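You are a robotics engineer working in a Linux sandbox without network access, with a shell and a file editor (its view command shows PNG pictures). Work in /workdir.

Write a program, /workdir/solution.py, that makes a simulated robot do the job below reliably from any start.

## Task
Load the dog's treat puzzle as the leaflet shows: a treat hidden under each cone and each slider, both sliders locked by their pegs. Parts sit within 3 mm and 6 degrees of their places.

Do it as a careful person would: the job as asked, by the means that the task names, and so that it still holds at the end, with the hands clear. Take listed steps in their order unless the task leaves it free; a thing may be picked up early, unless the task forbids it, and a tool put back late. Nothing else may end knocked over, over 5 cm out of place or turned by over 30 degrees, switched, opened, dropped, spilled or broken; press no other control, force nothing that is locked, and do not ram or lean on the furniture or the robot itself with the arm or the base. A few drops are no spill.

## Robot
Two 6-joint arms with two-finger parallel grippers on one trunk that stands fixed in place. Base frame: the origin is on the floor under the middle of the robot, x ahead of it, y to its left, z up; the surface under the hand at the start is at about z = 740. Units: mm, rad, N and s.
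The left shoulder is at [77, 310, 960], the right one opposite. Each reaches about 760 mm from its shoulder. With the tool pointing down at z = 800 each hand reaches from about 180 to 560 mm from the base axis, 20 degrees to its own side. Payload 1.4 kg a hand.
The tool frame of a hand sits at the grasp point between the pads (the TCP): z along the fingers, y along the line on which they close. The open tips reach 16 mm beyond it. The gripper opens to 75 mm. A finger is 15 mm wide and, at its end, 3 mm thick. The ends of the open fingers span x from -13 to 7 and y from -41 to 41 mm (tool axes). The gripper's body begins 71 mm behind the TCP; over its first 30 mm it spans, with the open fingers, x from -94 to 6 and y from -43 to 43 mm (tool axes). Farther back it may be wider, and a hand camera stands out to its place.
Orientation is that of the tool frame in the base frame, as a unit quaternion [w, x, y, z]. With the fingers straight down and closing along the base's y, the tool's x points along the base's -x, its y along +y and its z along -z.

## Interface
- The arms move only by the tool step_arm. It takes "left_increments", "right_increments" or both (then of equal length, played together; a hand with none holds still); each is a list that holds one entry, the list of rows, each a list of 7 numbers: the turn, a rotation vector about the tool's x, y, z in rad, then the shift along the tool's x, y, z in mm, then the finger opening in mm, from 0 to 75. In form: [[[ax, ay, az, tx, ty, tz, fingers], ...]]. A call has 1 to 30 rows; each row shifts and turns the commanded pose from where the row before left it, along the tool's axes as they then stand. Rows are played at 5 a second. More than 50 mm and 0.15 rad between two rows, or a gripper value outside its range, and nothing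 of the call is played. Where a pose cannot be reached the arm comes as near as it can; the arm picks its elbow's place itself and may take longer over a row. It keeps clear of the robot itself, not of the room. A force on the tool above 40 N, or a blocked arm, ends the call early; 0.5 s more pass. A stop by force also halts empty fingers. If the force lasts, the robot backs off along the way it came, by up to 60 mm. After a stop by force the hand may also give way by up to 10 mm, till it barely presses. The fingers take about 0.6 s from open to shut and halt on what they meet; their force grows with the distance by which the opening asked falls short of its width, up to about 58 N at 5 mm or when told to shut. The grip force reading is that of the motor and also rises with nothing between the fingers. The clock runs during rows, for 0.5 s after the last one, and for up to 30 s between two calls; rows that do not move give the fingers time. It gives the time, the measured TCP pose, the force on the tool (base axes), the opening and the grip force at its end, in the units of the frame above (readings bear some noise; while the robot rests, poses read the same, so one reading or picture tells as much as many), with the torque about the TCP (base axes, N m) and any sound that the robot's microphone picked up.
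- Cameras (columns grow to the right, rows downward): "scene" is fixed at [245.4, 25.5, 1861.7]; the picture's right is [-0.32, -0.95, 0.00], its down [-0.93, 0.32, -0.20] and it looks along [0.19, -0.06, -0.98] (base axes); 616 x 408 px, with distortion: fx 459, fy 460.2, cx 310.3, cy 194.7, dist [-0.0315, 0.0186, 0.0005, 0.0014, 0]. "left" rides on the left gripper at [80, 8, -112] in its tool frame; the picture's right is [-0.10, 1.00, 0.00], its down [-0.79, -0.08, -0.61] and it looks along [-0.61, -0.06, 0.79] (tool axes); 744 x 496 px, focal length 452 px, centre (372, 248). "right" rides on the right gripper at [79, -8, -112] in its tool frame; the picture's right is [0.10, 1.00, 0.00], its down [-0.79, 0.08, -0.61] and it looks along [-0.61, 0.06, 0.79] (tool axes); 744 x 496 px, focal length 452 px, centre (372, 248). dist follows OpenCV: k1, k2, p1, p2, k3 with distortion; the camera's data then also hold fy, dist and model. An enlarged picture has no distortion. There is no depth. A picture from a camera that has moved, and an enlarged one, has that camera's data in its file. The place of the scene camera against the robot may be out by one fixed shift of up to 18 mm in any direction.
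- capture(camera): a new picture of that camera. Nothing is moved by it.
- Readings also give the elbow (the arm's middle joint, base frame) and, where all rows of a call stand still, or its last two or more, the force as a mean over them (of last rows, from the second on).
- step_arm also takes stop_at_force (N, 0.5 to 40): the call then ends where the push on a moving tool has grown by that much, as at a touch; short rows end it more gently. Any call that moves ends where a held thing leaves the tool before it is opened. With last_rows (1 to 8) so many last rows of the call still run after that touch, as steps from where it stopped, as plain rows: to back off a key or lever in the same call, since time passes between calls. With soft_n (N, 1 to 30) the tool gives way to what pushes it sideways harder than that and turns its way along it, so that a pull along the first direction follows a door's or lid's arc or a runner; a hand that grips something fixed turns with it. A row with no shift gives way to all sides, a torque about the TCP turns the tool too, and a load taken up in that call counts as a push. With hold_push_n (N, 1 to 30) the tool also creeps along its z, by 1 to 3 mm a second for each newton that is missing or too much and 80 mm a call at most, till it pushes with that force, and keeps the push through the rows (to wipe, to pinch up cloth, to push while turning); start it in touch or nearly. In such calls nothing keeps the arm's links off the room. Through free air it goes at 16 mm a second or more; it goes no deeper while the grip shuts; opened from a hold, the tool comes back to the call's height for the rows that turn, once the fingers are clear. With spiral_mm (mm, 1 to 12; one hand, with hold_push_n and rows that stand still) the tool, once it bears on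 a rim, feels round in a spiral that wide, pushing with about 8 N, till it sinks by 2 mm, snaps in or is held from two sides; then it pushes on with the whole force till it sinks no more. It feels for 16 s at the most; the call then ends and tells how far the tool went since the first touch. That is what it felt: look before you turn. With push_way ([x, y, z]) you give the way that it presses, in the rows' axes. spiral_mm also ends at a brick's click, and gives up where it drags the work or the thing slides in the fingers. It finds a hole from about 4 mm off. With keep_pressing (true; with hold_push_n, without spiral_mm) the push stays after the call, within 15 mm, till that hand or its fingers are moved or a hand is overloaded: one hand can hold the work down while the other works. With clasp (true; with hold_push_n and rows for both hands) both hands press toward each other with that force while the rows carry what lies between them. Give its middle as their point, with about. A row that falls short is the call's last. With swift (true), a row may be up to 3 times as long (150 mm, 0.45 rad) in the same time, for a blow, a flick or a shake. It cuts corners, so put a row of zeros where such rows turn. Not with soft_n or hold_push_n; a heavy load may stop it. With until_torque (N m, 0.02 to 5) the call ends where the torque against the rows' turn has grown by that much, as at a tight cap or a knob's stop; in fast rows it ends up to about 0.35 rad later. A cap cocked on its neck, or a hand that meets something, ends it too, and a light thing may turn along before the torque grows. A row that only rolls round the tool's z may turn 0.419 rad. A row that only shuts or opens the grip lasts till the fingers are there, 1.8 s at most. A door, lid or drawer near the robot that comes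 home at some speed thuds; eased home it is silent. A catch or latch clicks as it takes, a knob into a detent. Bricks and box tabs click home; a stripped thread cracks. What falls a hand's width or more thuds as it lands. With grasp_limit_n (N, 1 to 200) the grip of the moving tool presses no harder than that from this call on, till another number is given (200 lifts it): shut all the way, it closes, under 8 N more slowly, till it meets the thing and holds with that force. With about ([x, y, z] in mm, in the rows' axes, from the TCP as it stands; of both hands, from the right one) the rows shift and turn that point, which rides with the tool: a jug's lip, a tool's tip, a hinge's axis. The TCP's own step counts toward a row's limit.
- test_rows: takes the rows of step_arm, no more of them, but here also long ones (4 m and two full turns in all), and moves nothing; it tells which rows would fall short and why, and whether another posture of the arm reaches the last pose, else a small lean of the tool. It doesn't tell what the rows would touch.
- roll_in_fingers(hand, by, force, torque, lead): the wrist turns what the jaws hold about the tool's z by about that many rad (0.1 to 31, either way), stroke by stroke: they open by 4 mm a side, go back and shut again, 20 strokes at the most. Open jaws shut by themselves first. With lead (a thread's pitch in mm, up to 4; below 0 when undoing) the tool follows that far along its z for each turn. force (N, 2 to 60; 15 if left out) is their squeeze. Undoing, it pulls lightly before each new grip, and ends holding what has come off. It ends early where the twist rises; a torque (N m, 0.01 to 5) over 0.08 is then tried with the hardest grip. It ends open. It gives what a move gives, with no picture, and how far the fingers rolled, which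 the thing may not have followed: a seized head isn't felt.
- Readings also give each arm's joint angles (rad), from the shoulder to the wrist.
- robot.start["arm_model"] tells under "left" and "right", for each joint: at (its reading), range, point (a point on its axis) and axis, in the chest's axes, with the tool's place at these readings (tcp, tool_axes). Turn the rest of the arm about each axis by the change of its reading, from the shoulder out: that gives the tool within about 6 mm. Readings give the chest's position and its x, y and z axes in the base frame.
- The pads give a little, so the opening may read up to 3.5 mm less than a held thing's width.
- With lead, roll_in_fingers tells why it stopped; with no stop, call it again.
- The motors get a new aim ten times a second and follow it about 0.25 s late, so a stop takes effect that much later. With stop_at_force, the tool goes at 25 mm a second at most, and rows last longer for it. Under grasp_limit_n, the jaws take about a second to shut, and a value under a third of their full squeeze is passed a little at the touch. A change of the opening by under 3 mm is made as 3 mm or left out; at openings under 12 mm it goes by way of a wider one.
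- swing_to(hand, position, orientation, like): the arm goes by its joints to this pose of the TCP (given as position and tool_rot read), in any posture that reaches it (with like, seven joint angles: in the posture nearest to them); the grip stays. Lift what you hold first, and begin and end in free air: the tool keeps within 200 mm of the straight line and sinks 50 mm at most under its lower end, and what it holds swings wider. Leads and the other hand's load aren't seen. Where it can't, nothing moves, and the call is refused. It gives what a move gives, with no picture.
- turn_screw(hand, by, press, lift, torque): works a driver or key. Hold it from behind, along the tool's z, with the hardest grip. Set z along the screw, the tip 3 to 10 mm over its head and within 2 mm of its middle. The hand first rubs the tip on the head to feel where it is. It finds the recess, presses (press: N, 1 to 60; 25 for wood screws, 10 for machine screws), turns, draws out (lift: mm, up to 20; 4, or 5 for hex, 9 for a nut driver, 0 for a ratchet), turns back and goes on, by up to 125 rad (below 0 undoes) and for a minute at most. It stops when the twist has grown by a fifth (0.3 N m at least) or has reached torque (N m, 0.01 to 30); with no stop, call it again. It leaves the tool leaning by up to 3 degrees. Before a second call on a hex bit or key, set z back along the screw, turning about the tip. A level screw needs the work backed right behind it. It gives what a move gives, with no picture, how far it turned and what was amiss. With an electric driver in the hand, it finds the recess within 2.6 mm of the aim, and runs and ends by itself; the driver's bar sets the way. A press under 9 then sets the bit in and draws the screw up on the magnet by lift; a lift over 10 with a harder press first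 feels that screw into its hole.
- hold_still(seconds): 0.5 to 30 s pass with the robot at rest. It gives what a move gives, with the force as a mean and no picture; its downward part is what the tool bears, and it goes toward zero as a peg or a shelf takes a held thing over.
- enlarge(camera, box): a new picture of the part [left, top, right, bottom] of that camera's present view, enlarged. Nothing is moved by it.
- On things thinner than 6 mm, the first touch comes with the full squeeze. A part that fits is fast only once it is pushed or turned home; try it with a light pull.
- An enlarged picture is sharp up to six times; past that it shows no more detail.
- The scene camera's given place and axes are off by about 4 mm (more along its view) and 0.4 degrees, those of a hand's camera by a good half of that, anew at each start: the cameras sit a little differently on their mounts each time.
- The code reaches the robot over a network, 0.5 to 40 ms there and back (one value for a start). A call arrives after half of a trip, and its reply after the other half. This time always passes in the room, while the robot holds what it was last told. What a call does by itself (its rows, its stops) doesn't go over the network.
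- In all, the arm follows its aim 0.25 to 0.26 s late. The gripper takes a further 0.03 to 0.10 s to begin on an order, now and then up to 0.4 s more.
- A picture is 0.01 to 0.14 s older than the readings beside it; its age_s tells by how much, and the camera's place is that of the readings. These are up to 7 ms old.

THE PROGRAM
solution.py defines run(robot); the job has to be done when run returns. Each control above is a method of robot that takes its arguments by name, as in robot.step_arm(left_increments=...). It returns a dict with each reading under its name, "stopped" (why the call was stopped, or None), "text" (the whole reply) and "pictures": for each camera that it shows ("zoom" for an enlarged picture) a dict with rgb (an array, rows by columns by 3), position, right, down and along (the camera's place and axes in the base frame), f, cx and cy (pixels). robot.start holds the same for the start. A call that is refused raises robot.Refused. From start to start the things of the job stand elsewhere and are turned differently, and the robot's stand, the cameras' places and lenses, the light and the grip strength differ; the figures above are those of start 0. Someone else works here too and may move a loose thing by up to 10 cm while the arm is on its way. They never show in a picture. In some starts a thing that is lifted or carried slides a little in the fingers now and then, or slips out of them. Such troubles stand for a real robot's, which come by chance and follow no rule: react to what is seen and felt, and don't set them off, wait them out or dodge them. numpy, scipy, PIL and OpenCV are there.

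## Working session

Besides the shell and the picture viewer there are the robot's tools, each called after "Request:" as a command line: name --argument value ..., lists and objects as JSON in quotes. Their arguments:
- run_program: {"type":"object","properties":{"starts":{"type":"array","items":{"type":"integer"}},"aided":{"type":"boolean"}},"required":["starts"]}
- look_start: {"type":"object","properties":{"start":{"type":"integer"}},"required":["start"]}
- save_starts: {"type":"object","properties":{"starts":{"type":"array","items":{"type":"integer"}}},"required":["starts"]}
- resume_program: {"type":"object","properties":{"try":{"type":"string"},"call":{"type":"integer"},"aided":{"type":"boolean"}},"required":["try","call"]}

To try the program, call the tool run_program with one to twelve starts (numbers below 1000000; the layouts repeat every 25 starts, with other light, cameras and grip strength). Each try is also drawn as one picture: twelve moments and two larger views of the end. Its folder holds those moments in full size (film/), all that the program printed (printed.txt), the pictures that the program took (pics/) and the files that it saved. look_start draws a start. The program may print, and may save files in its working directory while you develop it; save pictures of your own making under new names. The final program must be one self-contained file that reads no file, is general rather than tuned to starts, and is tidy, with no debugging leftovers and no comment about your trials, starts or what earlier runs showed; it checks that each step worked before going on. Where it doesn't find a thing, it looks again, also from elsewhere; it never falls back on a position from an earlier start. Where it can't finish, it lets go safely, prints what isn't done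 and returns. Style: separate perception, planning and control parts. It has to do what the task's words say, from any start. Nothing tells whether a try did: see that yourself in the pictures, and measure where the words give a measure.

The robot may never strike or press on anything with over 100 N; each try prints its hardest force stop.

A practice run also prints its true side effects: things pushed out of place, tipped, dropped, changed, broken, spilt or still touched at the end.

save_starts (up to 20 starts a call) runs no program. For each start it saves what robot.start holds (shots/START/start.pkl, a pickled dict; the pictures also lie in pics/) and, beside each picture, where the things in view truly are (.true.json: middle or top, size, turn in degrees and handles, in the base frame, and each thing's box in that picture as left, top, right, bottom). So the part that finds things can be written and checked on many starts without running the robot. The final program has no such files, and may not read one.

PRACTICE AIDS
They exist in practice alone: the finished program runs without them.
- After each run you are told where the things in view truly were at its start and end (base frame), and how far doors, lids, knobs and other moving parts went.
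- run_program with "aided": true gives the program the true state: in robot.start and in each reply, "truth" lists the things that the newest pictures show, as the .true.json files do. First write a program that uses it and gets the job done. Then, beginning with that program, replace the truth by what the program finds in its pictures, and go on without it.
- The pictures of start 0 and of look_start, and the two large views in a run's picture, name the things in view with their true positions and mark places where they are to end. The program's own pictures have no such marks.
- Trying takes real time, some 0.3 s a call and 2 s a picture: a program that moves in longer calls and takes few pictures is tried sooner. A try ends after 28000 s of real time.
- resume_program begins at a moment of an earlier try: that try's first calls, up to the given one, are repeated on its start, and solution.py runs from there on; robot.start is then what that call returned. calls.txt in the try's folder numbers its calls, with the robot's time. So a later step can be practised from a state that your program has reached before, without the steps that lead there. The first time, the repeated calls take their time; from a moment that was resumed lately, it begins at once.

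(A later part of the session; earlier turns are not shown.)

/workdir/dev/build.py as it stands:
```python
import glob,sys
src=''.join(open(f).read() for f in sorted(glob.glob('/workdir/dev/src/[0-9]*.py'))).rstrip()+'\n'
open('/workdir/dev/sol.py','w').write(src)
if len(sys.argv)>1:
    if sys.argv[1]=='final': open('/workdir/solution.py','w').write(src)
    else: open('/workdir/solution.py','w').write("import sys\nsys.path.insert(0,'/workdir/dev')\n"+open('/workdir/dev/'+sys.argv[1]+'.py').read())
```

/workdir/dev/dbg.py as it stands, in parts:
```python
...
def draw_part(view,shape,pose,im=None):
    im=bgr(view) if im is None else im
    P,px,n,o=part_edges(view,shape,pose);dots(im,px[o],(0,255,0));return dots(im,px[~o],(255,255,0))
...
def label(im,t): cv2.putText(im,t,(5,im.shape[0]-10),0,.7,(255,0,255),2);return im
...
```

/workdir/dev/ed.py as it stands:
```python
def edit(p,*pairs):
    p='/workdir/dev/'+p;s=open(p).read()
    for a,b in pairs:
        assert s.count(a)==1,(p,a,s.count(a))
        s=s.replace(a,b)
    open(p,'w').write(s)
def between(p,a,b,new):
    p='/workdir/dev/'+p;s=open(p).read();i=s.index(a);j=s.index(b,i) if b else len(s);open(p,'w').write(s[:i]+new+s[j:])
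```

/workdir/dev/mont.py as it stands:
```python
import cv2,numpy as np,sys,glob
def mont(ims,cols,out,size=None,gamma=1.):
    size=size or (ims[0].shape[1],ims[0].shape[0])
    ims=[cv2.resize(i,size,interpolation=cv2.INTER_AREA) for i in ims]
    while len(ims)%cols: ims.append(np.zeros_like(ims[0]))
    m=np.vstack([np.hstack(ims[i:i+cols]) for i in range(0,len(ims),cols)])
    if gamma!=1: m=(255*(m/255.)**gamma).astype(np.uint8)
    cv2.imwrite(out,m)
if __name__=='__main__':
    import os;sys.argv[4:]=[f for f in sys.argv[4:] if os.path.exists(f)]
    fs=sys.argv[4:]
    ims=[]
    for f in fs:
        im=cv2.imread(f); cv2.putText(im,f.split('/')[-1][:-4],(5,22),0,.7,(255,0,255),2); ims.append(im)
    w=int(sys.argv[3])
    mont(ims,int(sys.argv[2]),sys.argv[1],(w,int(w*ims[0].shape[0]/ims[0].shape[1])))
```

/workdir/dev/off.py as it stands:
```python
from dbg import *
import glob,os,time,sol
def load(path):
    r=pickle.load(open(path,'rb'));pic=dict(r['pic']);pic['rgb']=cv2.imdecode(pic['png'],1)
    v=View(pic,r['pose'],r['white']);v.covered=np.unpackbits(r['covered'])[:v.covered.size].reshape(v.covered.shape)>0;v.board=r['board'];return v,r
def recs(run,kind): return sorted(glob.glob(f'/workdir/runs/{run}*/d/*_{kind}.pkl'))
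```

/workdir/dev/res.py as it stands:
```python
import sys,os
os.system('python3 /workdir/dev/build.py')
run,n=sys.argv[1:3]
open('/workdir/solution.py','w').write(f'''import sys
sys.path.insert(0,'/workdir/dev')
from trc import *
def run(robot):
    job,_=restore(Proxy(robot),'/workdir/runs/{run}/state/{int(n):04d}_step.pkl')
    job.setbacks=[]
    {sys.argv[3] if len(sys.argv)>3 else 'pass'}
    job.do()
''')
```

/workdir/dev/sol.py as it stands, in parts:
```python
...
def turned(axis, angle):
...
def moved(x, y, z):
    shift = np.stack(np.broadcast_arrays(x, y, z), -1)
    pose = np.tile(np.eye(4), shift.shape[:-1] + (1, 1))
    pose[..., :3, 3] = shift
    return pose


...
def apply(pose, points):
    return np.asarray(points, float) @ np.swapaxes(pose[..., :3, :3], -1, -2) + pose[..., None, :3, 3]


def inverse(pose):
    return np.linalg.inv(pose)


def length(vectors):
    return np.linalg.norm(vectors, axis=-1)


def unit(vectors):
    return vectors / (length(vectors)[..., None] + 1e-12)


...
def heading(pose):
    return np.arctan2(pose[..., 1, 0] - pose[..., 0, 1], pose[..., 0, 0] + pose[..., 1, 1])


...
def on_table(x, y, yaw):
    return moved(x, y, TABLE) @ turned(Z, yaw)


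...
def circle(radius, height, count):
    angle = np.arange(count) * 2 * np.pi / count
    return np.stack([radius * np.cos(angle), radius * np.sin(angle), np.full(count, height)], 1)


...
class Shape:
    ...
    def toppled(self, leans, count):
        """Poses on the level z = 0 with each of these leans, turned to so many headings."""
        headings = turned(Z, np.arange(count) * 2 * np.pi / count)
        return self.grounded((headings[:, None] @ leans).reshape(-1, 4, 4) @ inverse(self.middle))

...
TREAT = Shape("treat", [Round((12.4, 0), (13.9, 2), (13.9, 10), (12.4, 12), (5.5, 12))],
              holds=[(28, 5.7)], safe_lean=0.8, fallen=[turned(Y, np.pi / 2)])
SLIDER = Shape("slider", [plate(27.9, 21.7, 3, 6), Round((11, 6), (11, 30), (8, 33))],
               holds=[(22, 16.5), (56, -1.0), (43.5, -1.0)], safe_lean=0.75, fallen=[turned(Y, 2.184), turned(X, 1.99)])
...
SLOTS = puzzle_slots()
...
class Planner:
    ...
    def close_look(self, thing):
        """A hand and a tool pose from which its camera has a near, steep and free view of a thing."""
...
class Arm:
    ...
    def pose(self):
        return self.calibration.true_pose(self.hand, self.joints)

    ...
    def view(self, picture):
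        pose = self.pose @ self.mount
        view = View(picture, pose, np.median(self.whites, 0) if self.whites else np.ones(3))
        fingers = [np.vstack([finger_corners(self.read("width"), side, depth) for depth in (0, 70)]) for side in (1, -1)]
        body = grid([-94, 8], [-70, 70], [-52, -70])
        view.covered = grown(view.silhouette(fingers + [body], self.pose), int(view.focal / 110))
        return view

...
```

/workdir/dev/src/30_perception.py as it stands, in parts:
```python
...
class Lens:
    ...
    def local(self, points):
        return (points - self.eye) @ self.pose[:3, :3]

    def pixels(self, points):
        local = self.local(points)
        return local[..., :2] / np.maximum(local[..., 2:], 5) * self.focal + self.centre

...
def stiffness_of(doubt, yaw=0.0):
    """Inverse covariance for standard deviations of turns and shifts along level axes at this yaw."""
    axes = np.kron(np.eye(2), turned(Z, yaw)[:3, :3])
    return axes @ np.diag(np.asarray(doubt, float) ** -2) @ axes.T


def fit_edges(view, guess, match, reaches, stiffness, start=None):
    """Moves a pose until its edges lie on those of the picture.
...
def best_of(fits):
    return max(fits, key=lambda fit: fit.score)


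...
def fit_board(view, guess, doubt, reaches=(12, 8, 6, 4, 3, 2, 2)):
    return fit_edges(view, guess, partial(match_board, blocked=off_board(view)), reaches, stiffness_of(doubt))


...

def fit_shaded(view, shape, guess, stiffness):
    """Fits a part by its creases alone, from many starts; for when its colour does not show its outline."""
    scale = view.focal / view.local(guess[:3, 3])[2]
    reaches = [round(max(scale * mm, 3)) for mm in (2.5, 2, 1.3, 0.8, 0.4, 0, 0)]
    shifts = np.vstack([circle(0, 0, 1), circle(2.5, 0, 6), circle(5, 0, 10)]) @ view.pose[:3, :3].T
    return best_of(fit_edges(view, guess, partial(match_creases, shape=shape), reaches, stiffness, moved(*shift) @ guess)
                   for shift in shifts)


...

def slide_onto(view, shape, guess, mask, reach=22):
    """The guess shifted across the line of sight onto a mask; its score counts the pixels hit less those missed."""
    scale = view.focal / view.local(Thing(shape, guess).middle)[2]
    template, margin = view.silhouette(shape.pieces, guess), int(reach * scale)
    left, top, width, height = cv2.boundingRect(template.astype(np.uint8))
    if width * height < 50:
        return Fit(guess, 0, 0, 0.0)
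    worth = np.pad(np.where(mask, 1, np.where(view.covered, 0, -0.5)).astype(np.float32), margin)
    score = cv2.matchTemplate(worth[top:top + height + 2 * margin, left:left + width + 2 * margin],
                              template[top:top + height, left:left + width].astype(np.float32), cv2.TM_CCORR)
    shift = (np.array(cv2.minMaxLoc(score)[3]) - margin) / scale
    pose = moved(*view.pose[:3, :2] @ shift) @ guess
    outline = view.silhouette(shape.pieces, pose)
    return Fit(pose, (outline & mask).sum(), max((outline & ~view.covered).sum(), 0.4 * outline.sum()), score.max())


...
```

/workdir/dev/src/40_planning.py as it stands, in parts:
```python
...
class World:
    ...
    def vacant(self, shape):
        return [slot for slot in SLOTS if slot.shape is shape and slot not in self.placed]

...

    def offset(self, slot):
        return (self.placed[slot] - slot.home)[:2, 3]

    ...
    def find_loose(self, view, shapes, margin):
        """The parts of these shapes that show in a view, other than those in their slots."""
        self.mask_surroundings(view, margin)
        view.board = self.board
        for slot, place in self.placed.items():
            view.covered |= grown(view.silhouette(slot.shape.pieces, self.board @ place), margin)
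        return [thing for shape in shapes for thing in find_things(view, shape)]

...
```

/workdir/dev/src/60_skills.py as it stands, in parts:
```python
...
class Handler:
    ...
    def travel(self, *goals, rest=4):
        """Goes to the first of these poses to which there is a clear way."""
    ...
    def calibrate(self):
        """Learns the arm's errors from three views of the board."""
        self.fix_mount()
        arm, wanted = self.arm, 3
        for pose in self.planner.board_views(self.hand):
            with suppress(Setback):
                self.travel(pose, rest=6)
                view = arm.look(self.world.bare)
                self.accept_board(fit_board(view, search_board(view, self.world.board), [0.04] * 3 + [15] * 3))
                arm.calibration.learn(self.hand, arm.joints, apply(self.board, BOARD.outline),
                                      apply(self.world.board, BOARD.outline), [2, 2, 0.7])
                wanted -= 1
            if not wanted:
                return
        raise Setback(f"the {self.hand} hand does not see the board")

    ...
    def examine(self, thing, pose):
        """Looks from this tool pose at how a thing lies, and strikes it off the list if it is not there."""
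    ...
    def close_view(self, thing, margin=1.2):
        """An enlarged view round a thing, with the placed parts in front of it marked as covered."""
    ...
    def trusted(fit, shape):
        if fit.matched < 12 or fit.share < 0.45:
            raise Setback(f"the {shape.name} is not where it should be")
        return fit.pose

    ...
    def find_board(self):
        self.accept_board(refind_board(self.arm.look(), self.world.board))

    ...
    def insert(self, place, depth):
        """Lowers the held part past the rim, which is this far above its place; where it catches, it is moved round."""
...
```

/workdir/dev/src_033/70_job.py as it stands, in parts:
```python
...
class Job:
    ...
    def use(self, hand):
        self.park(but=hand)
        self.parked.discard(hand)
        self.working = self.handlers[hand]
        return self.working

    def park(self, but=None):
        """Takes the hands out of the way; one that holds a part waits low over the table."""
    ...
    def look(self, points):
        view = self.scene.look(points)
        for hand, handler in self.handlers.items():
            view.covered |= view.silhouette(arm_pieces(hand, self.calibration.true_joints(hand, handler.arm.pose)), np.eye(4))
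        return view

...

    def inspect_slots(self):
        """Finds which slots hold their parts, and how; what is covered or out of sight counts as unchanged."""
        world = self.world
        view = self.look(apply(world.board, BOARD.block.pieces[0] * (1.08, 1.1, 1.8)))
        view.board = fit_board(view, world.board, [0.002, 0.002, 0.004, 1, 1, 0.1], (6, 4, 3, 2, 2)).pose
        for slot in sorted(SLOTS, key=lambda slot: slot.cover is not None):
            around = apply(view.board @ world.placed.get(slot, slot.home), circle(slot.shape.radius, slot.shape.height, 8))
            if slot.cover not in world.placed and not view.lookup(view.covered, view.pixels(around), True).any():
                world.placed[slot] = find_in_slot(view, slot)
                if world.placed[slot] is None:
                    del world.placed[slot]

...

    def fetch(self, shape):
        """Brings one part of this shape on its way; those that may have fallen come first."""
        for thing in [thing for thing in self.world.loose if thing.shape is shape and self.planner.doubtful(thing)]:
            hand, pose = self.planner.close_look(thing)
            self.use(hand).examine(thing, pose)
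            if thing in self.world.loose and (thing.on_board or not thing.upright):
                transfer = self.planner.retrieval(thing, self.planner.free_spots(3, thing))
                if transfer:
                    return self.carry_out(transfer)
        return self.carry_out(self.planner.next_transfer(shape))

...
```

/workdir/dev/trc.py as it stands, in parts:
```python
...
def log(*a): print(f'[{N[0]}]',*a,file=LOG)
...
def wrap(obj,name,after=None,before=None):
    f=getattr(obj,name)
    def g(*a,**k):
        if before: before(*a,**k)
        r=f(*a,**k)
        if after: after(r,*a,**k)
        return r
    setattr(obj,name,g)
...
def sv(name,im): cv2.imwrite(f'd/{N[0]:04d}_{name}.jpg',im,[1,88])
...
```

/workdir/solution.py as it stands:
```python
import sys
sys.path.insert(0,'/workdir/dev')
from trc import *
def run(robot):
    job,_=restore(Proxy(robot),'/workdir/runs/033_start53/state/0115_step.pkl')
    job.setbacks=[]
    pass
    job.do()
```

Request:
resume_program --try "033_start53" --call 115 --aided true

```text
start 53: the program ran to its end; ended at 1003 s after 516 calls; force stops 0; side effects: none; picture: runs/034_start53/film.png
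truly, at the start (base frame, mm): puzzle board middle [483.0, -124.0, 756.0], turned -4.0 degrees; round dog treat middle [369.0, 65.0, 746.0], turned 120.0 degrees; round dog treat middle [374.0, 185.0, 746.0], turned -31.0 degrees; round dog treat middle [491.0, 253.0, 746.0], turned 26.0 degrees; round dog treat middle [464.0, -269.0, 746.0], turned -84.0 degrees; round dog treat middle [471.0, -451.0, 746.0], turned 40.0 degrees; puzzle cone middle [536.0, 105.0, 764.0], turned -41.0 degrees; puzzle cone middle [591.0, 253.0, 764.0], turned -149.0 degrees; puzzle cone middle [448.0, -331.0, 764.0], turned -84.0 degrees; puzzle slider middle [639.0, 85.0, 756.0], turned 3.0 degrees; locking peg middle [555.0, 326.0, 765.0], turned 126.0 degrees; puzzle slider middle [678.0, -317.0, 756.0], turned 148.0 degrees; locking peg middle [698.0, -222.0, 765.0], turned -170.0 degrees
truly, at the end (base frame, mm): puzzle board middle [481.0, -126.0, 756.0], turned -5.0 degrees; round dog treat middle [478.0, -177.0, 754.0], turned 115.0 degrees; round dog treat middle [534.0, -81.0, 754.0], turned -1.0 degrees; round dog treat middle [438.0, -71.0, 754.0], turned 31.0 degrees; round dog treat middle [383.0, -168.0, 754.0], turned -70.0 degrees; round dog treat middle [568.0, -183.0, 762.0], turned 87.0 degrees; puzzle cone middle [536.0, 105.0, 764.0], turned -41.0 degrees; puzzle cone middle [591.0, 253.0, 764.0], turned -149.0 degrees; puzzle cone middle [448.0, -331.0, 764.0], turned -84.0 degrees; puzzle slider middle [639.0, 85.0, 756.0], turned 3.0 degrees; locking peg middle [555.0, 326.0, 765.0], turned 126.0 degrees; puzzle slider middle [678.0, -317.0, 756.0], turned 148.0 degrees; locking peg middle [698.0, -222.0, 765.0], turned -170.0 degrees
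Looking again: the treat is not where it should be.
Looking again: the treat is not where it should be.
Looking again: the treat is not where it should be.
Looking again: the treat is not where it should be.
Looking again: the treat is not where it should be.
Looking again: the treat is not where it should be.
Looking again: the treat is not where it should be.
Looking again: the treat is not where it should be.
Looking again: the treat is not where it should be.
Looking again: the treat is not where it should be.
Looking again: the treat is not where it should be.
Looking again: the treat is not where it should be.
Looking again: the treat is not where it should be.
Looking again: the treat is not where it should be.
Looking again: the treat is not where it should be.
Looking again: the treat is not where it should be.
Looking again: the treat is not where it should be.
Looking again: no loose treat is to be seen.
Looking again: no loose treat is to be seen.
Looking again: the treat is not where it should be.
Looking again: the treat is not where it should be.
Looking again: the treat is not where it should be.
Looking again: the treat is not where it should be.
Looking again: the treat is not where it should be.
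Looking again: the treat is not where it should be.
Looking again: the treat is not where it should be.
Not done: the slider 1 is not in its place; the peg behind slider 1 is not in its place; the slider 2 is not in its place; the peg behind slider 2 is not in its place; the cone 1 is not in its place; the cone 2 is not in its place; the treat under cone 3 is not in its place; the cone 3 is not in its place.
```

```bash
cd /workdir/runs/034_start53; grep -n "SURVEY\|SETBACK\|TRANSFER\|EXAMINED\|RIGHTING\|RETRIEV\|fit treat\|LOOK_AROUND" log.txt | cut -c1-210 | head -40; ls d | head -30
```

```text
5:[125] SURVEY board [ 475.65 -131.93] -4.6 [('t', 460, -273), ('t/60B', 564, -187), ('t/90', 367, 176), ('t/90', 483, 243), ('s', 673, -323), ('s', 636, 80), ('p', 696, -227), ('p', 552, 323), ('c', 442, -336)
9:[129]  fit treat 60/176 [-0.87 -3.84  0.49 -0.74  0.31 -0.25] at [ 565.03 -187.03  754.45]
10:[129] SETBACK the treat is not where it should be
14:[138] SURVEY board [ 475.64 -131.92] -4.6 [('t', 460, -273), ('t/105B', 565, -188), ('t/90', 367, 176), ('t/90', 483, 243), ('s', 674, -324), ('s', 636, 80), ('p', 696, -227), ('p', 552, 323), ('c', 442, -33
18:[142]  fit treat 63/175 [ 5.79 -9.61  0.99  2.56 -1.46  0.36] at [ 565.36 -187.88  759.56]
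19:[142] SETBACK the treat is not where it should be
23:[151] SURVEY board [ 475.64 -131.92] -4.6 [('t', 460, -273), ('t/120B', 565, -188), ('t/90', 367, 176), ('t/90', 483, 243), ('s', 674, -324), ('s', 636, 80), ('p', 696, -227), ('p', 552, 323), ('c', 442, -33
27:[155]  fit treat 42/175 [-0.39 -3.31  0.23 -1.13  0.22  0.44] at [ 564.68 -188.46  755.14]
28:[155] SETBACK the treat is not where it should be
32:[165] SURVEY board [ 475.65 -131.92] -4.6 [('t', 460, -273), ('t/120B', 563, -189), ('t/90', 367, 176), ('t/90', 483, 243), ('s', 674, -324), ('s', 636, 80), ('p', 696, -227), ('p', 552, 323), ('c', 442, -33
36:[169]  fit treat 38/176 [ 3.11 -5.39 -1.79  0.72 -0.04 -0.82] at [ 566.2  -187.16  753.88]
37:[169] SETBACK the treat is not where it should be
41:[178] SURVEY board [ 475.65 -131.93] -4.6 [('t', 460, -273), ('t/60B', 564, -187), ('t/90', 367, 176), ('t/90', 483, 243), ('s', 673, -323), ('s', 636, 80), ('p', 696, -227), ('p', 552, 323), ('c', 442, -336
45:[181]  fit treat 157/171 [-0.31  0.27 -0.   -0.19  0.17  0.23] at [ 457.44 -275.88  740.23]
46:[181] EXAMINED right treat [ 457.44 -275.88  746.  ] axis [0. 0. 1.] True
48:[184]  fit treat 67/173 [11.79 -2.8  -6.81  0.03  1.58 -0.34] at [ 563.29 -183.4   754.86]
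49:[184] SETBACK the treat is not where it should be
53:[193] SURVEY board [ 475.65 -131.93] -4.6 [('t', 460, -273), ('t/120B', 563, -189), ('t/90', 367, 176), ('t/90', 483, 243), ('s', 673, -323), ('s', 636, 80), ('p', 696, -227), ('p', 552, 323), ('c', 442, -33
57:[196]  fit treat 151/172 [-0.45  0.28 -0.   -0.47  0.11  0.5 ] at [ 457.7  -275.94  740.5 ]
58:[196] EXAMINED right treat [ 457.7  -275.94  746.  ] axis [0. 0. 1.] True
60:[199]  fit treat 46/176 [ 0.47 -4.25 -1.08 -0.93  0.62  0.02] at [ 566.48 -189.82  758.22]
61:[199] SETBACK the treat is not where it should be
65:[209] SURVEY board [ 475.65 -131.92] -4.6 [('t', 460, -273), ('t/60B', 565, -188), ('t/90', 367, 176), ('t/90', 483, 243), ('s', 673, -323), ('s', 636, 80), ('p', 696, -227), ('p', 552, 323), ('c', 442, -336
69:[212]  fit treat 153/171 [-0.36  0.38 -0.01 -0.28  0.1   0.46] at [ 457.44 -275.87  740.46]
70:[212] EXAMINED right treat [ 457.44 -275.87  746.  ] axis [0. 0. 1.] True
72:[215]  fit treat 63/176 [ 0.27 -6.98 -0.15 -0.5   0.52  0.38] at [ 564.49 -188.41  755.08]
73:[215] SETBACK the treat is not where it should be
77:[224] SURVEY board [ 475.65 -131.92] -4.6 [('t', 460, -273), ('t/120B', 565, -188), ('t/90', 367, 176), ('t/90', 483, 243), ('s', 673, -323), ('s', 636, 80), ('p', 696, -227), ('p', 552, 323), ('c', 443, -33
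81:[227]  fit treat 150/171 [-0.35  0.29  0.   -0.46  0.03  0.54] at [ 457.31 -275.71  740.54]
82:[227] EXAMINED right treat [ 457.31 -275.71  746.  ] axis [0. 0. 1.] True
84:[230]  fit treat 59/176 [-1.86 -6.19  1.08  0.94  0.07  0.19] at [ 545.48 -191.82  773.39]
85:[230] EXAMINED right treat [ 551.93 -192.14  780.42] axis [0.56 0.1  0.83] True
86:[230] RIGHTING right width 28 treat [ 551.93 -192.14  780.42] lean 34.0 grip tilt 50 world tilt 16 to [270. 150. 740.] lean 0.0 0.77
90:[233]  fit treat 53/176 [ 0.26 -1.22 -0.2  -3.13 -2.23  4.88] at [ 546.37 -195.5   781.33]
91:[233] SETBACK the treat is not where it should be
95:[242] SURVEY board [ 475.65 -131.92] -4.6 [('t', 460, -273), ('t/120B', 565, -188), ('t/90', 367, 176), ('t/90', 483, 243), ('s', 674, -324), ('s', 636, 80), ('p', 697, -229), ('p', 552, 323), ('c', 443, -33
99:[245]  fit treat 153/171 [-0.39  0.3  -0.   -0.32 -0.08  0.46] at [ 457.64 -275.33  740.46]
100:[245] EXAMINED right treat [ 457.64 -275.33  746.  ] axis [0. 0. 1.] True
102:[248]  fit treat 55/176 [-1.35 -3.2   0.78 -1.04  0.59  0.16] at [ 565.89 -186.29  757.36]
103:[248] SETBACK the treat is not where it should be
0121_scene.jpg
0121_scene.pkl
0125_scene.jpg
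0125_scene.pkl
0129_part.pkl
0129_treat.jpg
0134_scene.jpg
0134_scene.pkl
0138_scene.jpg
0138_scene.pkl
0142_part.pkl
0142_treat.jpg
0147_scene.jpg
0147_scene.pkl
0151_scene.jpg
0151_scene.pkl
0155_part.pkl
0155_treat.jpg
0161_scene.jpg
0161_scene.pkl
0165_scene.jpg
0165_scene.pkl
0169_part.pkl
0169_treat.jpg
0174_scene.jpg
0174_scene.pkl
0178_scene.jpg
0178_scene.pkl
0181_part.pkl
0181_treat.jpg
```

```bash
cd /workdir/runs/034_start53/d; python3 /workdir/dev/mont.py /tmp/m.png 3 500 0129_treat.jpg 0142_treat.jpg 0155_treat.jpg 0184_treat.jpg 0230_treat.jpg 0233_treat.jpg
```

```text
(no output)
```

View /tmp/m.png

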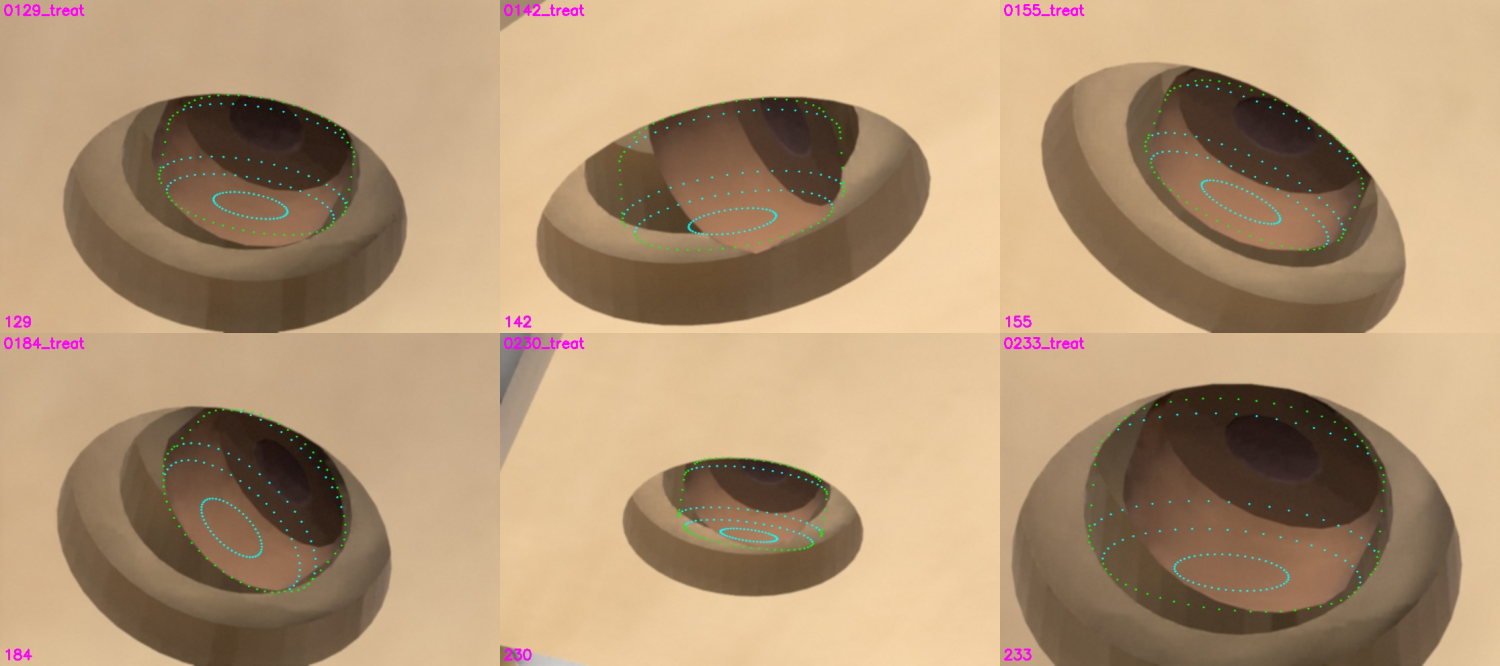

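```bash
cd /workdir/dev; cat > /tmp/e5.py <<'EOF'
import sys; sys.path.insert(0,'/workdir/dev')
from ed import *
between('src/30_perception.py','def fit_shaded(','def slide_onto(','''def fit_from(view, shape, starts, stiffness, reaches, guess=None):
    """The best fit by creases alone from many starts; the reaches are in mm."""
    scale = view.focal / view.local(starts[0, :3, 3])[2]
    reaches = [round(max(scale * mm, 3)) for mm in (*reaches, 0, 0)]
    return best_of(fit_edges(view, start if guess is None else guess, partial(match_creases, shape=shape), reaches,
                             stiffness, start) for start in starts)


def fit_shaded(view, shape, guess, stiffness):
    """Fits a part whose colour does not show its outline."""
    shifts = np.vstack([circle(0, 0, 1), circle(2.5, 0, 6), circle(5, 0, 10)]) @ view.pose[:3, :3].T
    return fit_from(view, shape, moved(*shifts.T) @ guess, stiffness, (2.5, 2, 1.3, 0.8, 0.4), guess)


def fit_seated(view, slot, near):
    """Fits the part that sits level in a slot; a slider is sought in its channel about the pose `near`."""
    shape, home = slot.shape, slot.home[:3, 3]
    if shape is SLIDER:
        places = np.unique(np.maximum(abs(near[0, 3]) + np.arange(-9, 10, 1.5), abs(home[0])))
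        places = moved(np.sign(home[0]) * places, *home[1:]) @ turned(Z, np.pi * (near[0, 0] < 0))
    else:
        places = moved(*np.vstack([circle(0, 0, 1), circle(1.6, 0, 6), circle(3.2, 0, 12)]).T) @ slot.home
    stiffness = stiffness_of([0.003, 0.003, 0.02, 3, 0.7 if shape is SLIDER else 3, 0.15], heading(view.board))
    return fit_from(view, shape, view.board @ places, stiffness, (1.5, 1, 0.6, 0.3))


def fit_tipped(view, slot):
    """Fits a treat that stands on edge or leans in its well."""
    places = slot.home @ TREAT.toppled(turned(Y, np.radians([45, 68, 90])), 24)
    return fit_from(view, TREAT, view.board @ places, stiffness_of([0.1, 0.1, 0.1, 3, 3, 0.5]), (3.5, 2.5, 1.5, 1, 0.5))


''')
edit('src/60_skills.py',('''        self.travel(pose, rest=6)
        seen = world.find_loose(''','''        self.travel(pose, rest=6)
        well = world.well_under(thing)
        if well:
            self.find_board()
            fit = fit_tipped(self.close_view(thing, 2), well)
            thing.pose = world.board @ inverse(self.board) @ self.trusted(fit, shape)
            return
        seen = world.find_loose('''))
edit('src/40_planning.py',('''    def offset(self, slot):''','''    def well_under(self, thing):
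        """The vacant well into which a loose treat has fallen, or None."""
        middle = apply(inverse(self.board), [thing.middle])[0]
        return next((slot for slot in self.vacant(TREAT) if thing.shape is TREAT
                     and length((middle - slot.home[:3, 3])[:2]) < 9), None)

    def offset(self, slot):'''))
EOF
python3 /tmp/e5.py; cat >> trc.py <<'EOF'
wrap(sol,'fit_tipped',lambda f,view,slot:(log(f' tipped {f.matched}/{f.expected}',apply(inverse(view.board)@f.pose,[(0,0,6)]),f.pose[:3,2]),sv('tipped',label(draw_part(view,TREAT,f.pose),str(N[0])))))
EOF
python3 build.py
cat > /tmp/t2.py <<'EOF'
import sys,os; sys.path.insert(0,'/workdir/dev');os.chdir('/tmp')
from off import *
slot=[s for s in SLOTS if s.name=='treat under cone 3'][0]
out=[]
for n in (129,142,155,184,230,233):
    v,r=load(f'/workdir/runs/034_start53/d/{n:04d}_part.pkl')
    t=time.time();f=fit_tipped(v,slot);print(n,f.matched,f.expected,apply(inverse(v.board)@f.pose,[(0,0,6)]),f.pose[:3,2],time.time()-t)
    out.append(draw_part(v,TREAT,f.pose))
cv2.imwrite('/tmp/m.png',cv2.resize(np.vstack([np.hstack(out[:3]),np.hstack(out[3:])]),None,fx=.6,fy=.6))
EOF
python3 /tmp/t2.py
```

```text
129 57 128 [[ 94.62 -49.49  22.69]] [ 0.93 -0.02  0.37] 1.0113294124603271
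142 45 143 [[ 96.36 -49.77  22.43]] [ 0.88 -0.35  0.33] 1.0012328624725342
155 61 167 [[ 94.21 -49.86  21.93]] [-1.    0.01 -0.04] 1.033482551574707
184 63 175 [[ 96.35 -50.42  22.53]] [-0.98 -0.21  0.05] 1.0724198818206787
230 65 136 [[ 93.85 -48.9   22.78]] [-0.91 -0.16  0.39] 0.8873999118804932
233 114 173 [[ 92.91 -49.81  22.42]] [-1.    0.05  0.  ] 1.2304255962371826
```

View /tmp/m.png

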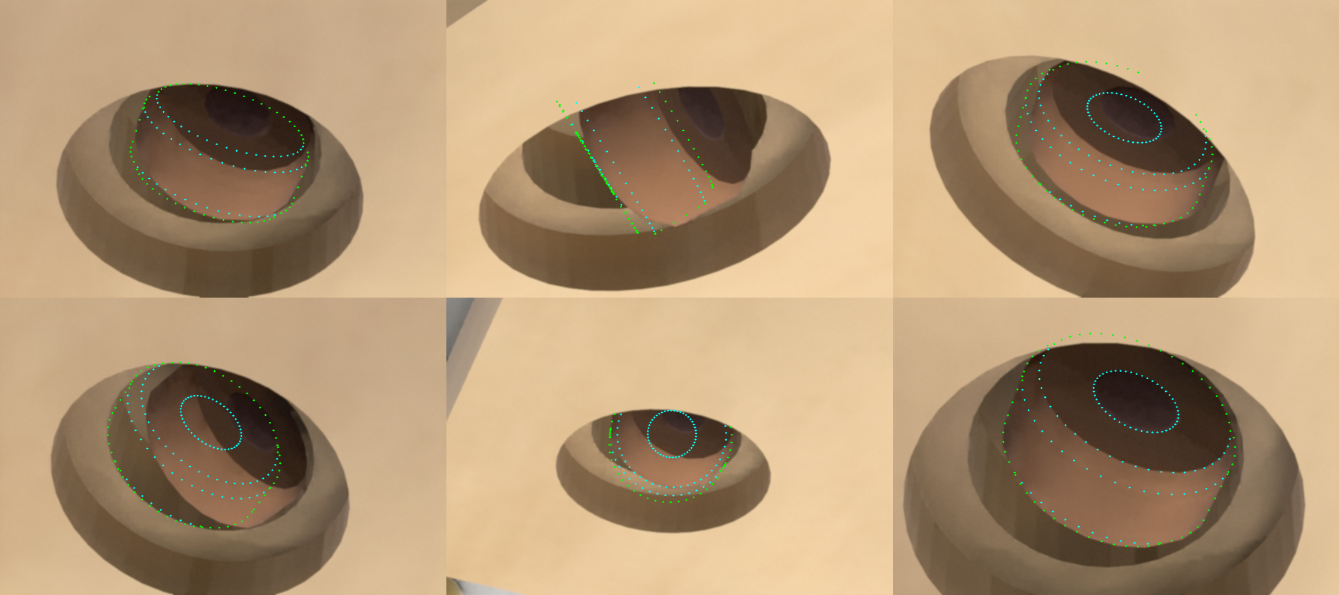

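```bash
cd /workdir/dev; python3 res.py 033_start53 115 'sol.MOST_STEPS=5'
```

```text
(no output)
```

Request:
resume_program --try "033_start53" --call 115 --aided true

```text
start 53: the program ran to its end; ended at 314 s after 79 calls; force stops 0; side effects: none; picture: runs/035_start53/film.png
truly, at the start (base frame, mm): puzzle board middle [483.0, -124.0, 756.0], turned -4.0 degrees; round dog treat middle [369.0, 65.0, 746.0], turned 120.0 degrees; round dog treat middle [374.0, 185.0, 746.0], turned -31.0 degrees; round dog treat middle [491.0, 253.0, 746.0], turned 26.0 degrees; round dog treat middle [464.0, -269.0, 746.0], turned -84.0 degrees; round dog treat middle [471.0, -451.0, 746.0], turned 40.0 degrees; puzzle cone middle [536.0, 105.0, 764.0], turned -41.0 degrees; puzzle cone middle [591.0, 253.0, 764.0], turned -149.0 degrees; puzzle cone middle [448.0, -331.0, 764.0], turned -84.0 degrees; puzzle slider middle [639.0, 85.0, 756.0], turned 3.0 degrees; locking peg middle [555.0, 326.0, 765.0], turned 126.0 degrees; puzzle slider middle [678.0, -317.0, 756.0], turned 148.0 degrees; locking peg middle [698.0, -222.0, 765.0], turned -170.0 degrees
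truly, at the end (base frame, mm): puzzle board middle [481.0, -126.0, 756.0], turned -5.0 degrees; round dog treat middle [478.0, -177.0, 754.0], turned 115.0 degrees; round dog treat middle [374.0, 185.0, 746.0], turned -31.0 degrees; round dog treat middle [491.0, 253.0, 746.0], turned 26.0 degrees; round dog treat middle [464.0, -269.0, 746.0], turned -84.0 degrees; round dog treat middle [568.0, -183.0, 762.0], turned 87.0 degrees; puzzle cone middle [536.0, 105.0, 764.0], turned -41.0 degrees; puzzle cone middle [591.0, 253.0, 764.0], turned -149.0 degrees; puzzle cone middle [448.0, -331.0, 764.0], turned -84.0 degrees; puzzle slider middle [639.0, 85.0, 756.0], turned 3.0 degrees; locking peg middle [555.0, 326.0, 765.0], turned 126.0 degrees; puzzle slider middle [678.0, -317.0, 756.0], turned 148.0 degrees; locking peg middle [698.0, -222.0, 765.0], turned -170.0 degrees
Looking again: the treat is not where it should be.
Looking again: the treat is not where it should be.
Looking again: the treat is not where it should be.
Looking again: the treat is not where it should be.
Looking again: the treat is not where it should be.
Not done: the treat under slider 1 is not in its place; the slider 1 is not in its place; the peg behind slider 1 is not in its place; the treat under slider 2 is not in its place; the slider 2 is not in its place; the peg behind slider 2 is not in its place; the treat under cone 1 is not in its place; the cone 1 is not in its place; the cone 2 is not in its place; the treat under cone 3 is not in its place; the cone 3 is not in its place.
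```

```bash
cd $(ls -d /workdir/runs/*/ | tail -1); pwd; grep -v "seated scene\|fit board" log.txt | cut -c1-190 | head -70
```

```text
/workdir/runs/035_start53
[116]   step r n=8 t=185  F=[-0.5  0.4 -1.5] w=33.4 g=0.0 lag [ 0.48 -0.   -3.24] q [15. 50. 64. 42.  7. 17.]
[117]   step r n=27 t=191  F=[-0.4  0.1 -0.6] w=33.4 g=0.1 lag [-2.9   1.69 -0.01] q [-76. -13. 118.  63.  -0.  -0.]
[125] SURVEY board [ 475.65 -131.93] -4.6 [('t', 460, -273), ('t/120B', 565, -188), ('t/90', 367, 176), ('t/90', 483, 243), ('s', 673, -323), ('s', 636, 80), ('p', 696, -227), ('p', 552, 323
[125]   TRUTH board [481.0, -126.0, 756.0] -5.0 treat [  1.5 -51.1  14. ] t0; treat [ 91.6 -49.2  22. ] t90
[125]   TILTED [('treat', [568.0, -183.0, 762.0], 90)]
[127]   step r n=1 t=202  F=[ 2.1 -0.3  0.2] w=75.0 g=0.0 lag [-1.93  2.44  1.13] q [16. 33. 87. 41.  1.  1.]
[128]  refind board 296/318 [ 0.   -0.03  0.07  0.23 -0.21  0.08]
[129]  tipped 76/166 [[ 94.64 -49.68  21.68]] [-0.97 -0.22 -0.09]
[129] EXAMINED right treat [ 566.   -189.04  761.68] axis [-0.97 -0.22 -0.09] True
[129] RIGHTING right width 12.0 treat [ 566.   -189.04  761.68] lean 95.0 grip tilt -180 world tilt 0 to [270.  60. 740.] lean 0.0 0.82
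[129] PICK
[130]   step r n=27 t=210  F=[-0.4  0.5 -0.7] w=21.2 g=0.0 lag [1.72 1.   0.9 ] q [ 9. 54. 59. 57.  0. 85.]
[131]  slide [-0.16 -1.11  0.75] 0.94
[132]  fit treat 60/174 [ 0.18 -0.71 -5.99 -0.73  0.13  0.71] at [ 570.95 -188.71  763.68]
[132] SETBACK the treat is not where it should be
[134]   step r n=3 t=219  F=[ 0.5 -0.9  0.8] w=21.2 g=0.1 lag [2.7  0.66 0.59] q [-89. -12. 117.  63.   0.   1.]
[142] SURVEY board [ 475.65 -131.92] -4.6 [('t', 460, -273), ('t/120B', 565, -188), ('t/90', 367, 176), ('t/90', 483, 243), ('s', 673, -323), ('s', 636, 80), ('p', 696, -227), ('p', 552, 323
[142]   TRUTH board [481.0, -126.0, 756.0] -5.0 treat [  1.5 -51.1  14. ] t0; treat [ 91.6 -49.2  22. ] t90
[142]   TILTED [('treat', [568.0, -183.0, 762.0], 90)]
[144]   step r n=4 t=231  F=[-2.5 -0.5 -0.5] w=75.0 g=0.0 lag [ 1.17 -1.16 -1.17] q [15. 34. 86. 41.  1.  1.]
[145]  refind board 270/309 [-0.05 -0.1  -0.01  0.54 -0.21 -0.39]
[146]  tipped 82/165 [[ 94.37 -49.64  21.8 ]] [-0.97 -0.24 -0.07]
[146] EXAMINED right treat [ 565.73 -188.98  761.8 ] axis [-0.97 -0.24 -0.07] True
[146] RIGHTING right width 12.0 treat [ 565.73 -188.98  761.8 ] lean 94.0 grip tilt -180 world tilt 0 to [270.  60. 740.] lean 0.0 0.99
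[146] PICK
[147]   step r n=27 t=238  F=[ 0.9  0.6 -0.1] w=20.9 g=0.1 lag [-0.86  0.22 -0.23] q [ 19.  55.  57.  59.   1. -85.]
[148]  slide [-1.45  1.29  1.22] 0.93
[149]  fit treat 34/127 [-0.1   0.65 -2.63  0.22 -1.19  1.36] at [ 570.31 -187.46  764.82]
[149] SETBACK the treat is not where it should be
[151]   step r n=9 t=248  F=[ 0.  -0.2 -0.4] w=20.9 g=0.1 lag [-0.1   2.09 -1.71] q [-75. -12. 119.  62.   0.  -0.]
[159] SURVEY board [ 475.64 -131.93] -4.6 [('t', 460, -273), ('t/120B', 565, -188), ('t/90', 367, 176), ('t/90', 483, 243), ('s', 673, -323), ('s', 636, 80), ('p', 696, -227), ('p', 552, 323
[159]   TRUTH board [481.0, -126.0, 756.0] -5.0 treat [  1.5 -51.1  14. ] t0; treat [ 91.6 -49.2  22. ] t90
[159]   TILTED [('treat', [568.0, -183.0, 762.0], 90)]
[161]   step r n=1 t=259  F=[ 0.   0.6 -0.1] w=75.0 g=0.0 lag [ 2.87  0.14 -0.07] q [15. 34. 86. 41.  1.  1.]
[162]  refind board 283/307 [ 0.01 -0.03  0.04  0.46 -0.26 -0.29]
[163]  tipped 78/173 [[ 94.89 -49.75  21.71]] [-0.97 -0.21 -0.08]
[163] EXAMINED right treat [ 566.23 -189.14  761.71] axis [-0.97 -0.21 -0.07] True
[163] RIGHTING right width 12.0 treat [ 566.23 -189.14  761.71] lean 94.0 grip tilt -180 world tilt 0 to [270.  60. 740.] lean 0.0 1.66
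[163] PICK
[164]   step r n=27 t=267  F=[ 2.3 -0.3 -0.4] w=20.0 g=0.0 lag [-2.52 -1.6   0.23] q [ 8. 55. 58. 59.  0. 85.]
[165]  slide [ 0.26 -0.97  0.79] 0.94
[166]  fit treat 69/174 [ 0.06  0.03 -5.22 -0.67 -1.07 -2.08] at [ 571.66 -189.9   760.86]
[166] SETBACK the treat is not where it should be
[168]   step r n=2 t=275  F=[0.2 0.  0.6] w=20.0 g=0.0 lag [-0.6  -2.44  1.49] q [-90. -11. 116.  63.  -0.  -0.]
[176] SURVEY board [ 475.65 -131.91] -4.6 [('t', 460, -273), ('t/60B', 565, -188), ('t/90', 367, 176), ('t/90', 483, 243), ('s', 673, -323), ('s', 636, 80), ('p', 696, -227), ('p', 552, 323)
[176]   TRUTH board [481.0, -126.0, 756.0] -5.0 treat [  1.5 -51.1  14. ] t0; treat [ 91.6 -49.2  22. ] t90
[176]   TILTED [('treat', [568.0, -183.0, 762.0], 90)]
[178]   step r n=4 t=287  F=[-1.7 -0.3  0.4] w=75.0 g=0.0 lag [-0.93  2.24 -0.67] q [16. 33. 87. 41.  1.  1.]
[179]  refind board 293/316 [ 0.02 -0.02 -0.16  0.47 -0.52 -0.18]
[180]  tipped 66/165 [[ 94.61 -49.76  21.69]] [-0.97 -0.22 -0.07]
[180] SETBACK the treat is not where it should be
[181]   step r n=29 t=295  F=[ 0.2 -1.1  0.9] w=75.0 g=0.0 lag [ 0.1  -1.24 -0.51] q [-90. -11. 118.  63.  -0.  -0.]
[189] SURVEY board [ 475.65 -131.93] -4.6 [('t', 460, -273), ('t/120B', 565, -188), ('t/90', 367, 176), ('t/90', 483, 243), ('s', 673, -323), ('s', 636, 80), ('p', 696, -227), ('p', 552, 323
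[189]   TRUTH board [481.0, -126.0, 756.0] -5.0 treat [  1.5 -51.1  14. ] t0; treat [ 91.6 -49.2  22. ] t90
[189]   TILTED [('treat', [568.0, -183.0, 762.0], 90)]
[191]   step r n=1 t=307  F=[0.  0.7 0.2] w=75.0 g=0.0 lag [-1.17  1.2  -0.41] q [ 1. 31. 82. 48.  1.  1.]
[192]  refind board 232/248 [-0.12  0.03 -0.    1.25 -0.69 -0.44]
[193]  tipped 50/163 [[ 94.5  -48.49  21.12]] [ 0.48 -0.54  0.69]
[193] SETBACK the treat is not where it should be
[194]   step r n=26 t=314  F=[-0.1 -1.8  0.6] w=75.0 g=0.1 lag [ 0.2  -0.44  1.09] q [-90. -11. 117.  63.   0.   0.]
```

```bash
cd /workdir/runs/035_start53/d; python3 /workdir/dev/mont.py /tmp/m.png 3 520 0129_tipped.jpg 0132_treat.jpg 0149_treat.jpg 0166_treat.jpg 0180_tipped.jpg 0193_tipped.jpg
```

```text
(no output)
```

View /tmp/m.png

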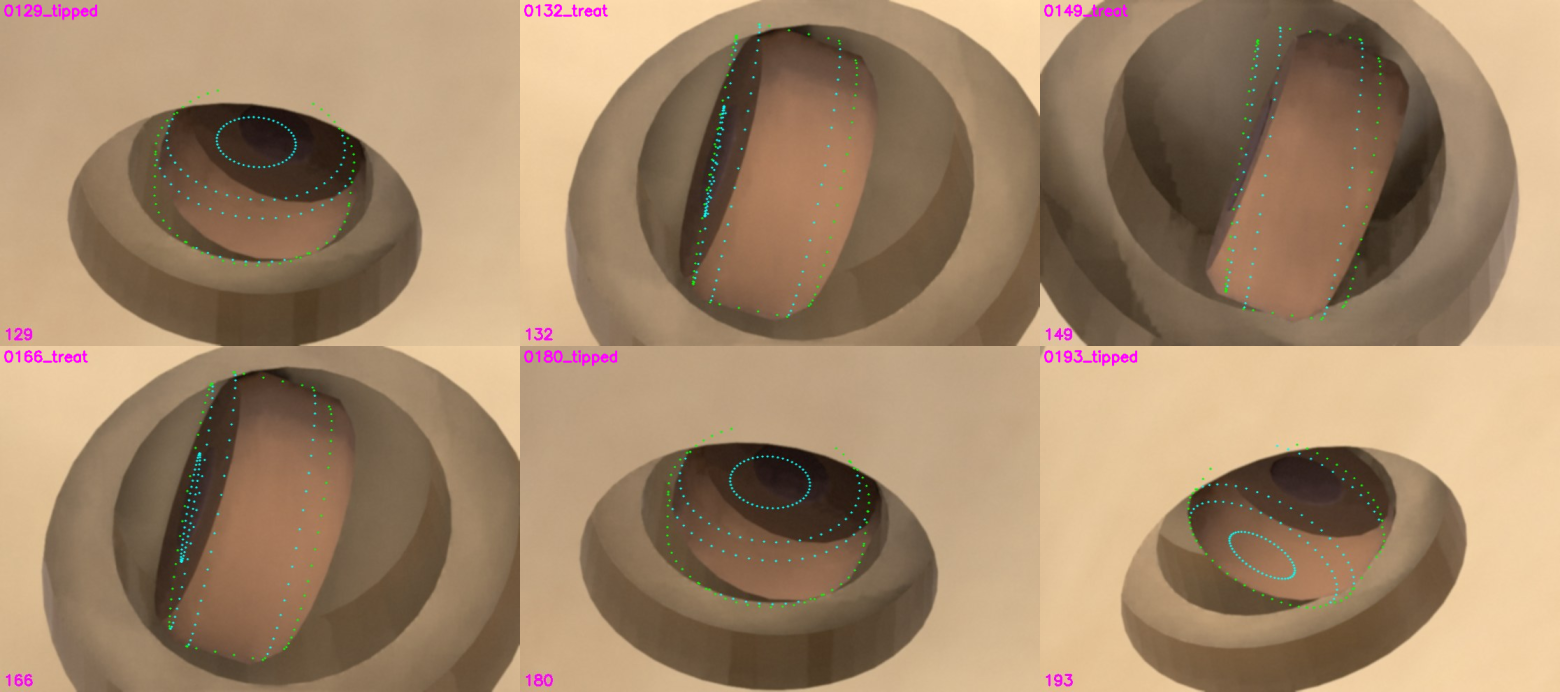

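```bash
cd /workdir/dev; cat > /tmp/e6.py <<'EOF'
import sys; sys.path.insert(0,'/workdir/dev')
from ed import *
edit('src/30_perception.py',('''    places = slot.home @ TREAT.toppled(turned(Y, np.radians([45, 68, 90])), 24)
    return fit_from(view, TREAT, view.board @ places, stiffness_of([0.1, 0.1, 0.1, 3, 3, 0.5]), (3.5, 2.5, 1.5, 1, 0.5))
''','''    rests = TREAT.toppled(turned(Y, np.radians([45, 68, 90])), 24)
    places = np.concatenate([slot.home @ moved(*mm * unit(rests[:, :3, 2] * (1, 1, 0)).T) @ rests for mm in (-3, 0, 3)])
    return fit_from(view, TREAT, view.board @ places, stiffness_of([0.1, 0.1, 0.1, 2, 2, 0.5]), (2, 1.5, 1, 0.5))
'''))
EOF
python3 /tmp/e6.py; python3 build.py
cat > /tmp/t2.py <<'EOF'
import sys,os; sys.path.insert(0,'/workdir/dev');os.chdir('/tmp')
from off import *
slot=[s for s in SLOTS if s.name=='treat under cone 3'][0]
out=[]
for f in ('035_start53/d/0125_scene','035_start53/d/0142_scene','035_start53/d/0159_scene','033_start53/d/0769_scene'):
    v,r=load(f'/workdir/runs/{f}.pkl')
    v.board=fit_board(v,on_table(475.65,-131.92,np.radians(-4.6)),[0.002, 0.002, 0.004, 1, 1, 0.1], (6, 4, 3, 2, 2)).pose
    t=time.time();f=fit_tipped(v,slot);print(f.matched,f.expected,apply(inverse(v.board)@f.pose,[(0,0,6)]),f.pose[:3,2],time.time()-t)
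    x,y=v.pixels(f.pose[:3,3]).astype(int)
    out.append(draw_part(v,TREAT,f.pose)[y-70:y+70,x-70:x+70])
cv2.imwrite('/tmp/m.png',cv2.resize(np.hstack(out),None,fx=2.6,fy=2.6))
EOF
python3 /tmp/t2.py
```

```text
143 179 [[ 91.33 -49.65  22.14]] [-1.    0.04 -0.01] 2.1543588638305664
139 179 [[ 91.3  -49.64  22.16]] [-1.    0.04 -0.01] 2.1652920246124268
142 179 [[ 91.34 -49.7   22.15]] [-1.    0.05 -0.01] 2.1565606594085693
116 179 [[ 97.83 -51.84  22.19]] [-1.    0.02 -0.  ] 2.131788492202759
```

View /tmp/m.png

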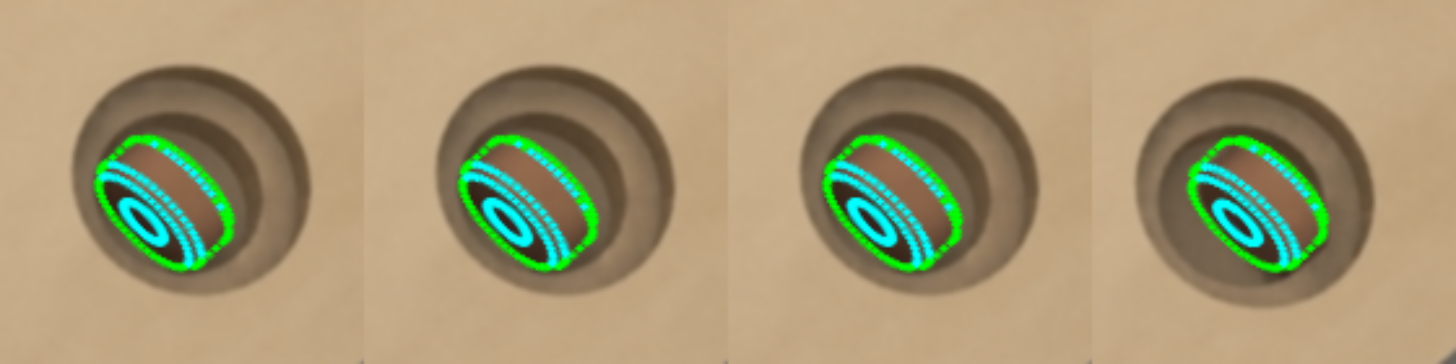

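```bash
cd /workdir/dev; cat > /tmp/e7.py <<'EOF'
import sys; sys.path.insert(0,'/workdir/dev')
from ed import *
edit('src/60_skills.py',('''        well = world.well_under(thing)
        if well:
            self.find_board()
            fit = fit_tipped(self.close_view(thing, 2), well)
            thing.pose = world.board @ inverse(self.board) @ self.trusted(fit, shape)
            return
''',''))
edit('src/70_job.py',('''    def inspect_slots(self):
        """Finds which slots hold their parts, and how; what is covered or out of sight counts as unchanged."""
        world = self.world
        view = self.look(apply(world.board, BOARD.block.pieces[0] * (1.08, 1.1, 1.8)))
        view.board = fit_board(view, world.board, [0.002, 0.002, 0.004, 1, 1, 0.1], (6, 4, 3, 2, 2)).pose
''','''    def look_at_board(self):
        view = self.look(apply(self.world.board, BOARD.block.pieces[0] * (1.08, 1.1, 1.8)))
        view.board = fit_board(view, self.world.board, [0.002, 0.002, 0.004, 1, 1, 0.1], (6, 4, 3, 2, 2)).pose
        return view

    def inspect_slots(self):
        """Finds which slots hold their parts, and how; what is covered or out of sight counts as unchanged."""
        world, view = self.world, self.look_at_board()
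'''),
('''    def fetch(self, shape):''','''    def examine(self, thing):
        """Finds exactly how a thing lies: in a well with the scene camera, elsewhere with a hand's."""
        well = self.world.well_under(thing)
        if well:
            self.park()
            thing.pose = fit_tipped(self.look_at_board(), well).pose
        else:
            hand, pose = self.planner.close_look(thing)
            self.use(hand).examine(thing, pose)

    def fetch(self, shape):'''),
('''            hand, pose = self.planner.close_look(thing)
            self.use(hand).examine(thing, pose)
            if thing in''','''            self.examine(thing)
            if thing in'''))
EOF
python3 /tmp/e7.py; python3 res.py 033_start53 115 'sol.MOST_STEPS=4'
```

```text
(no output)
```

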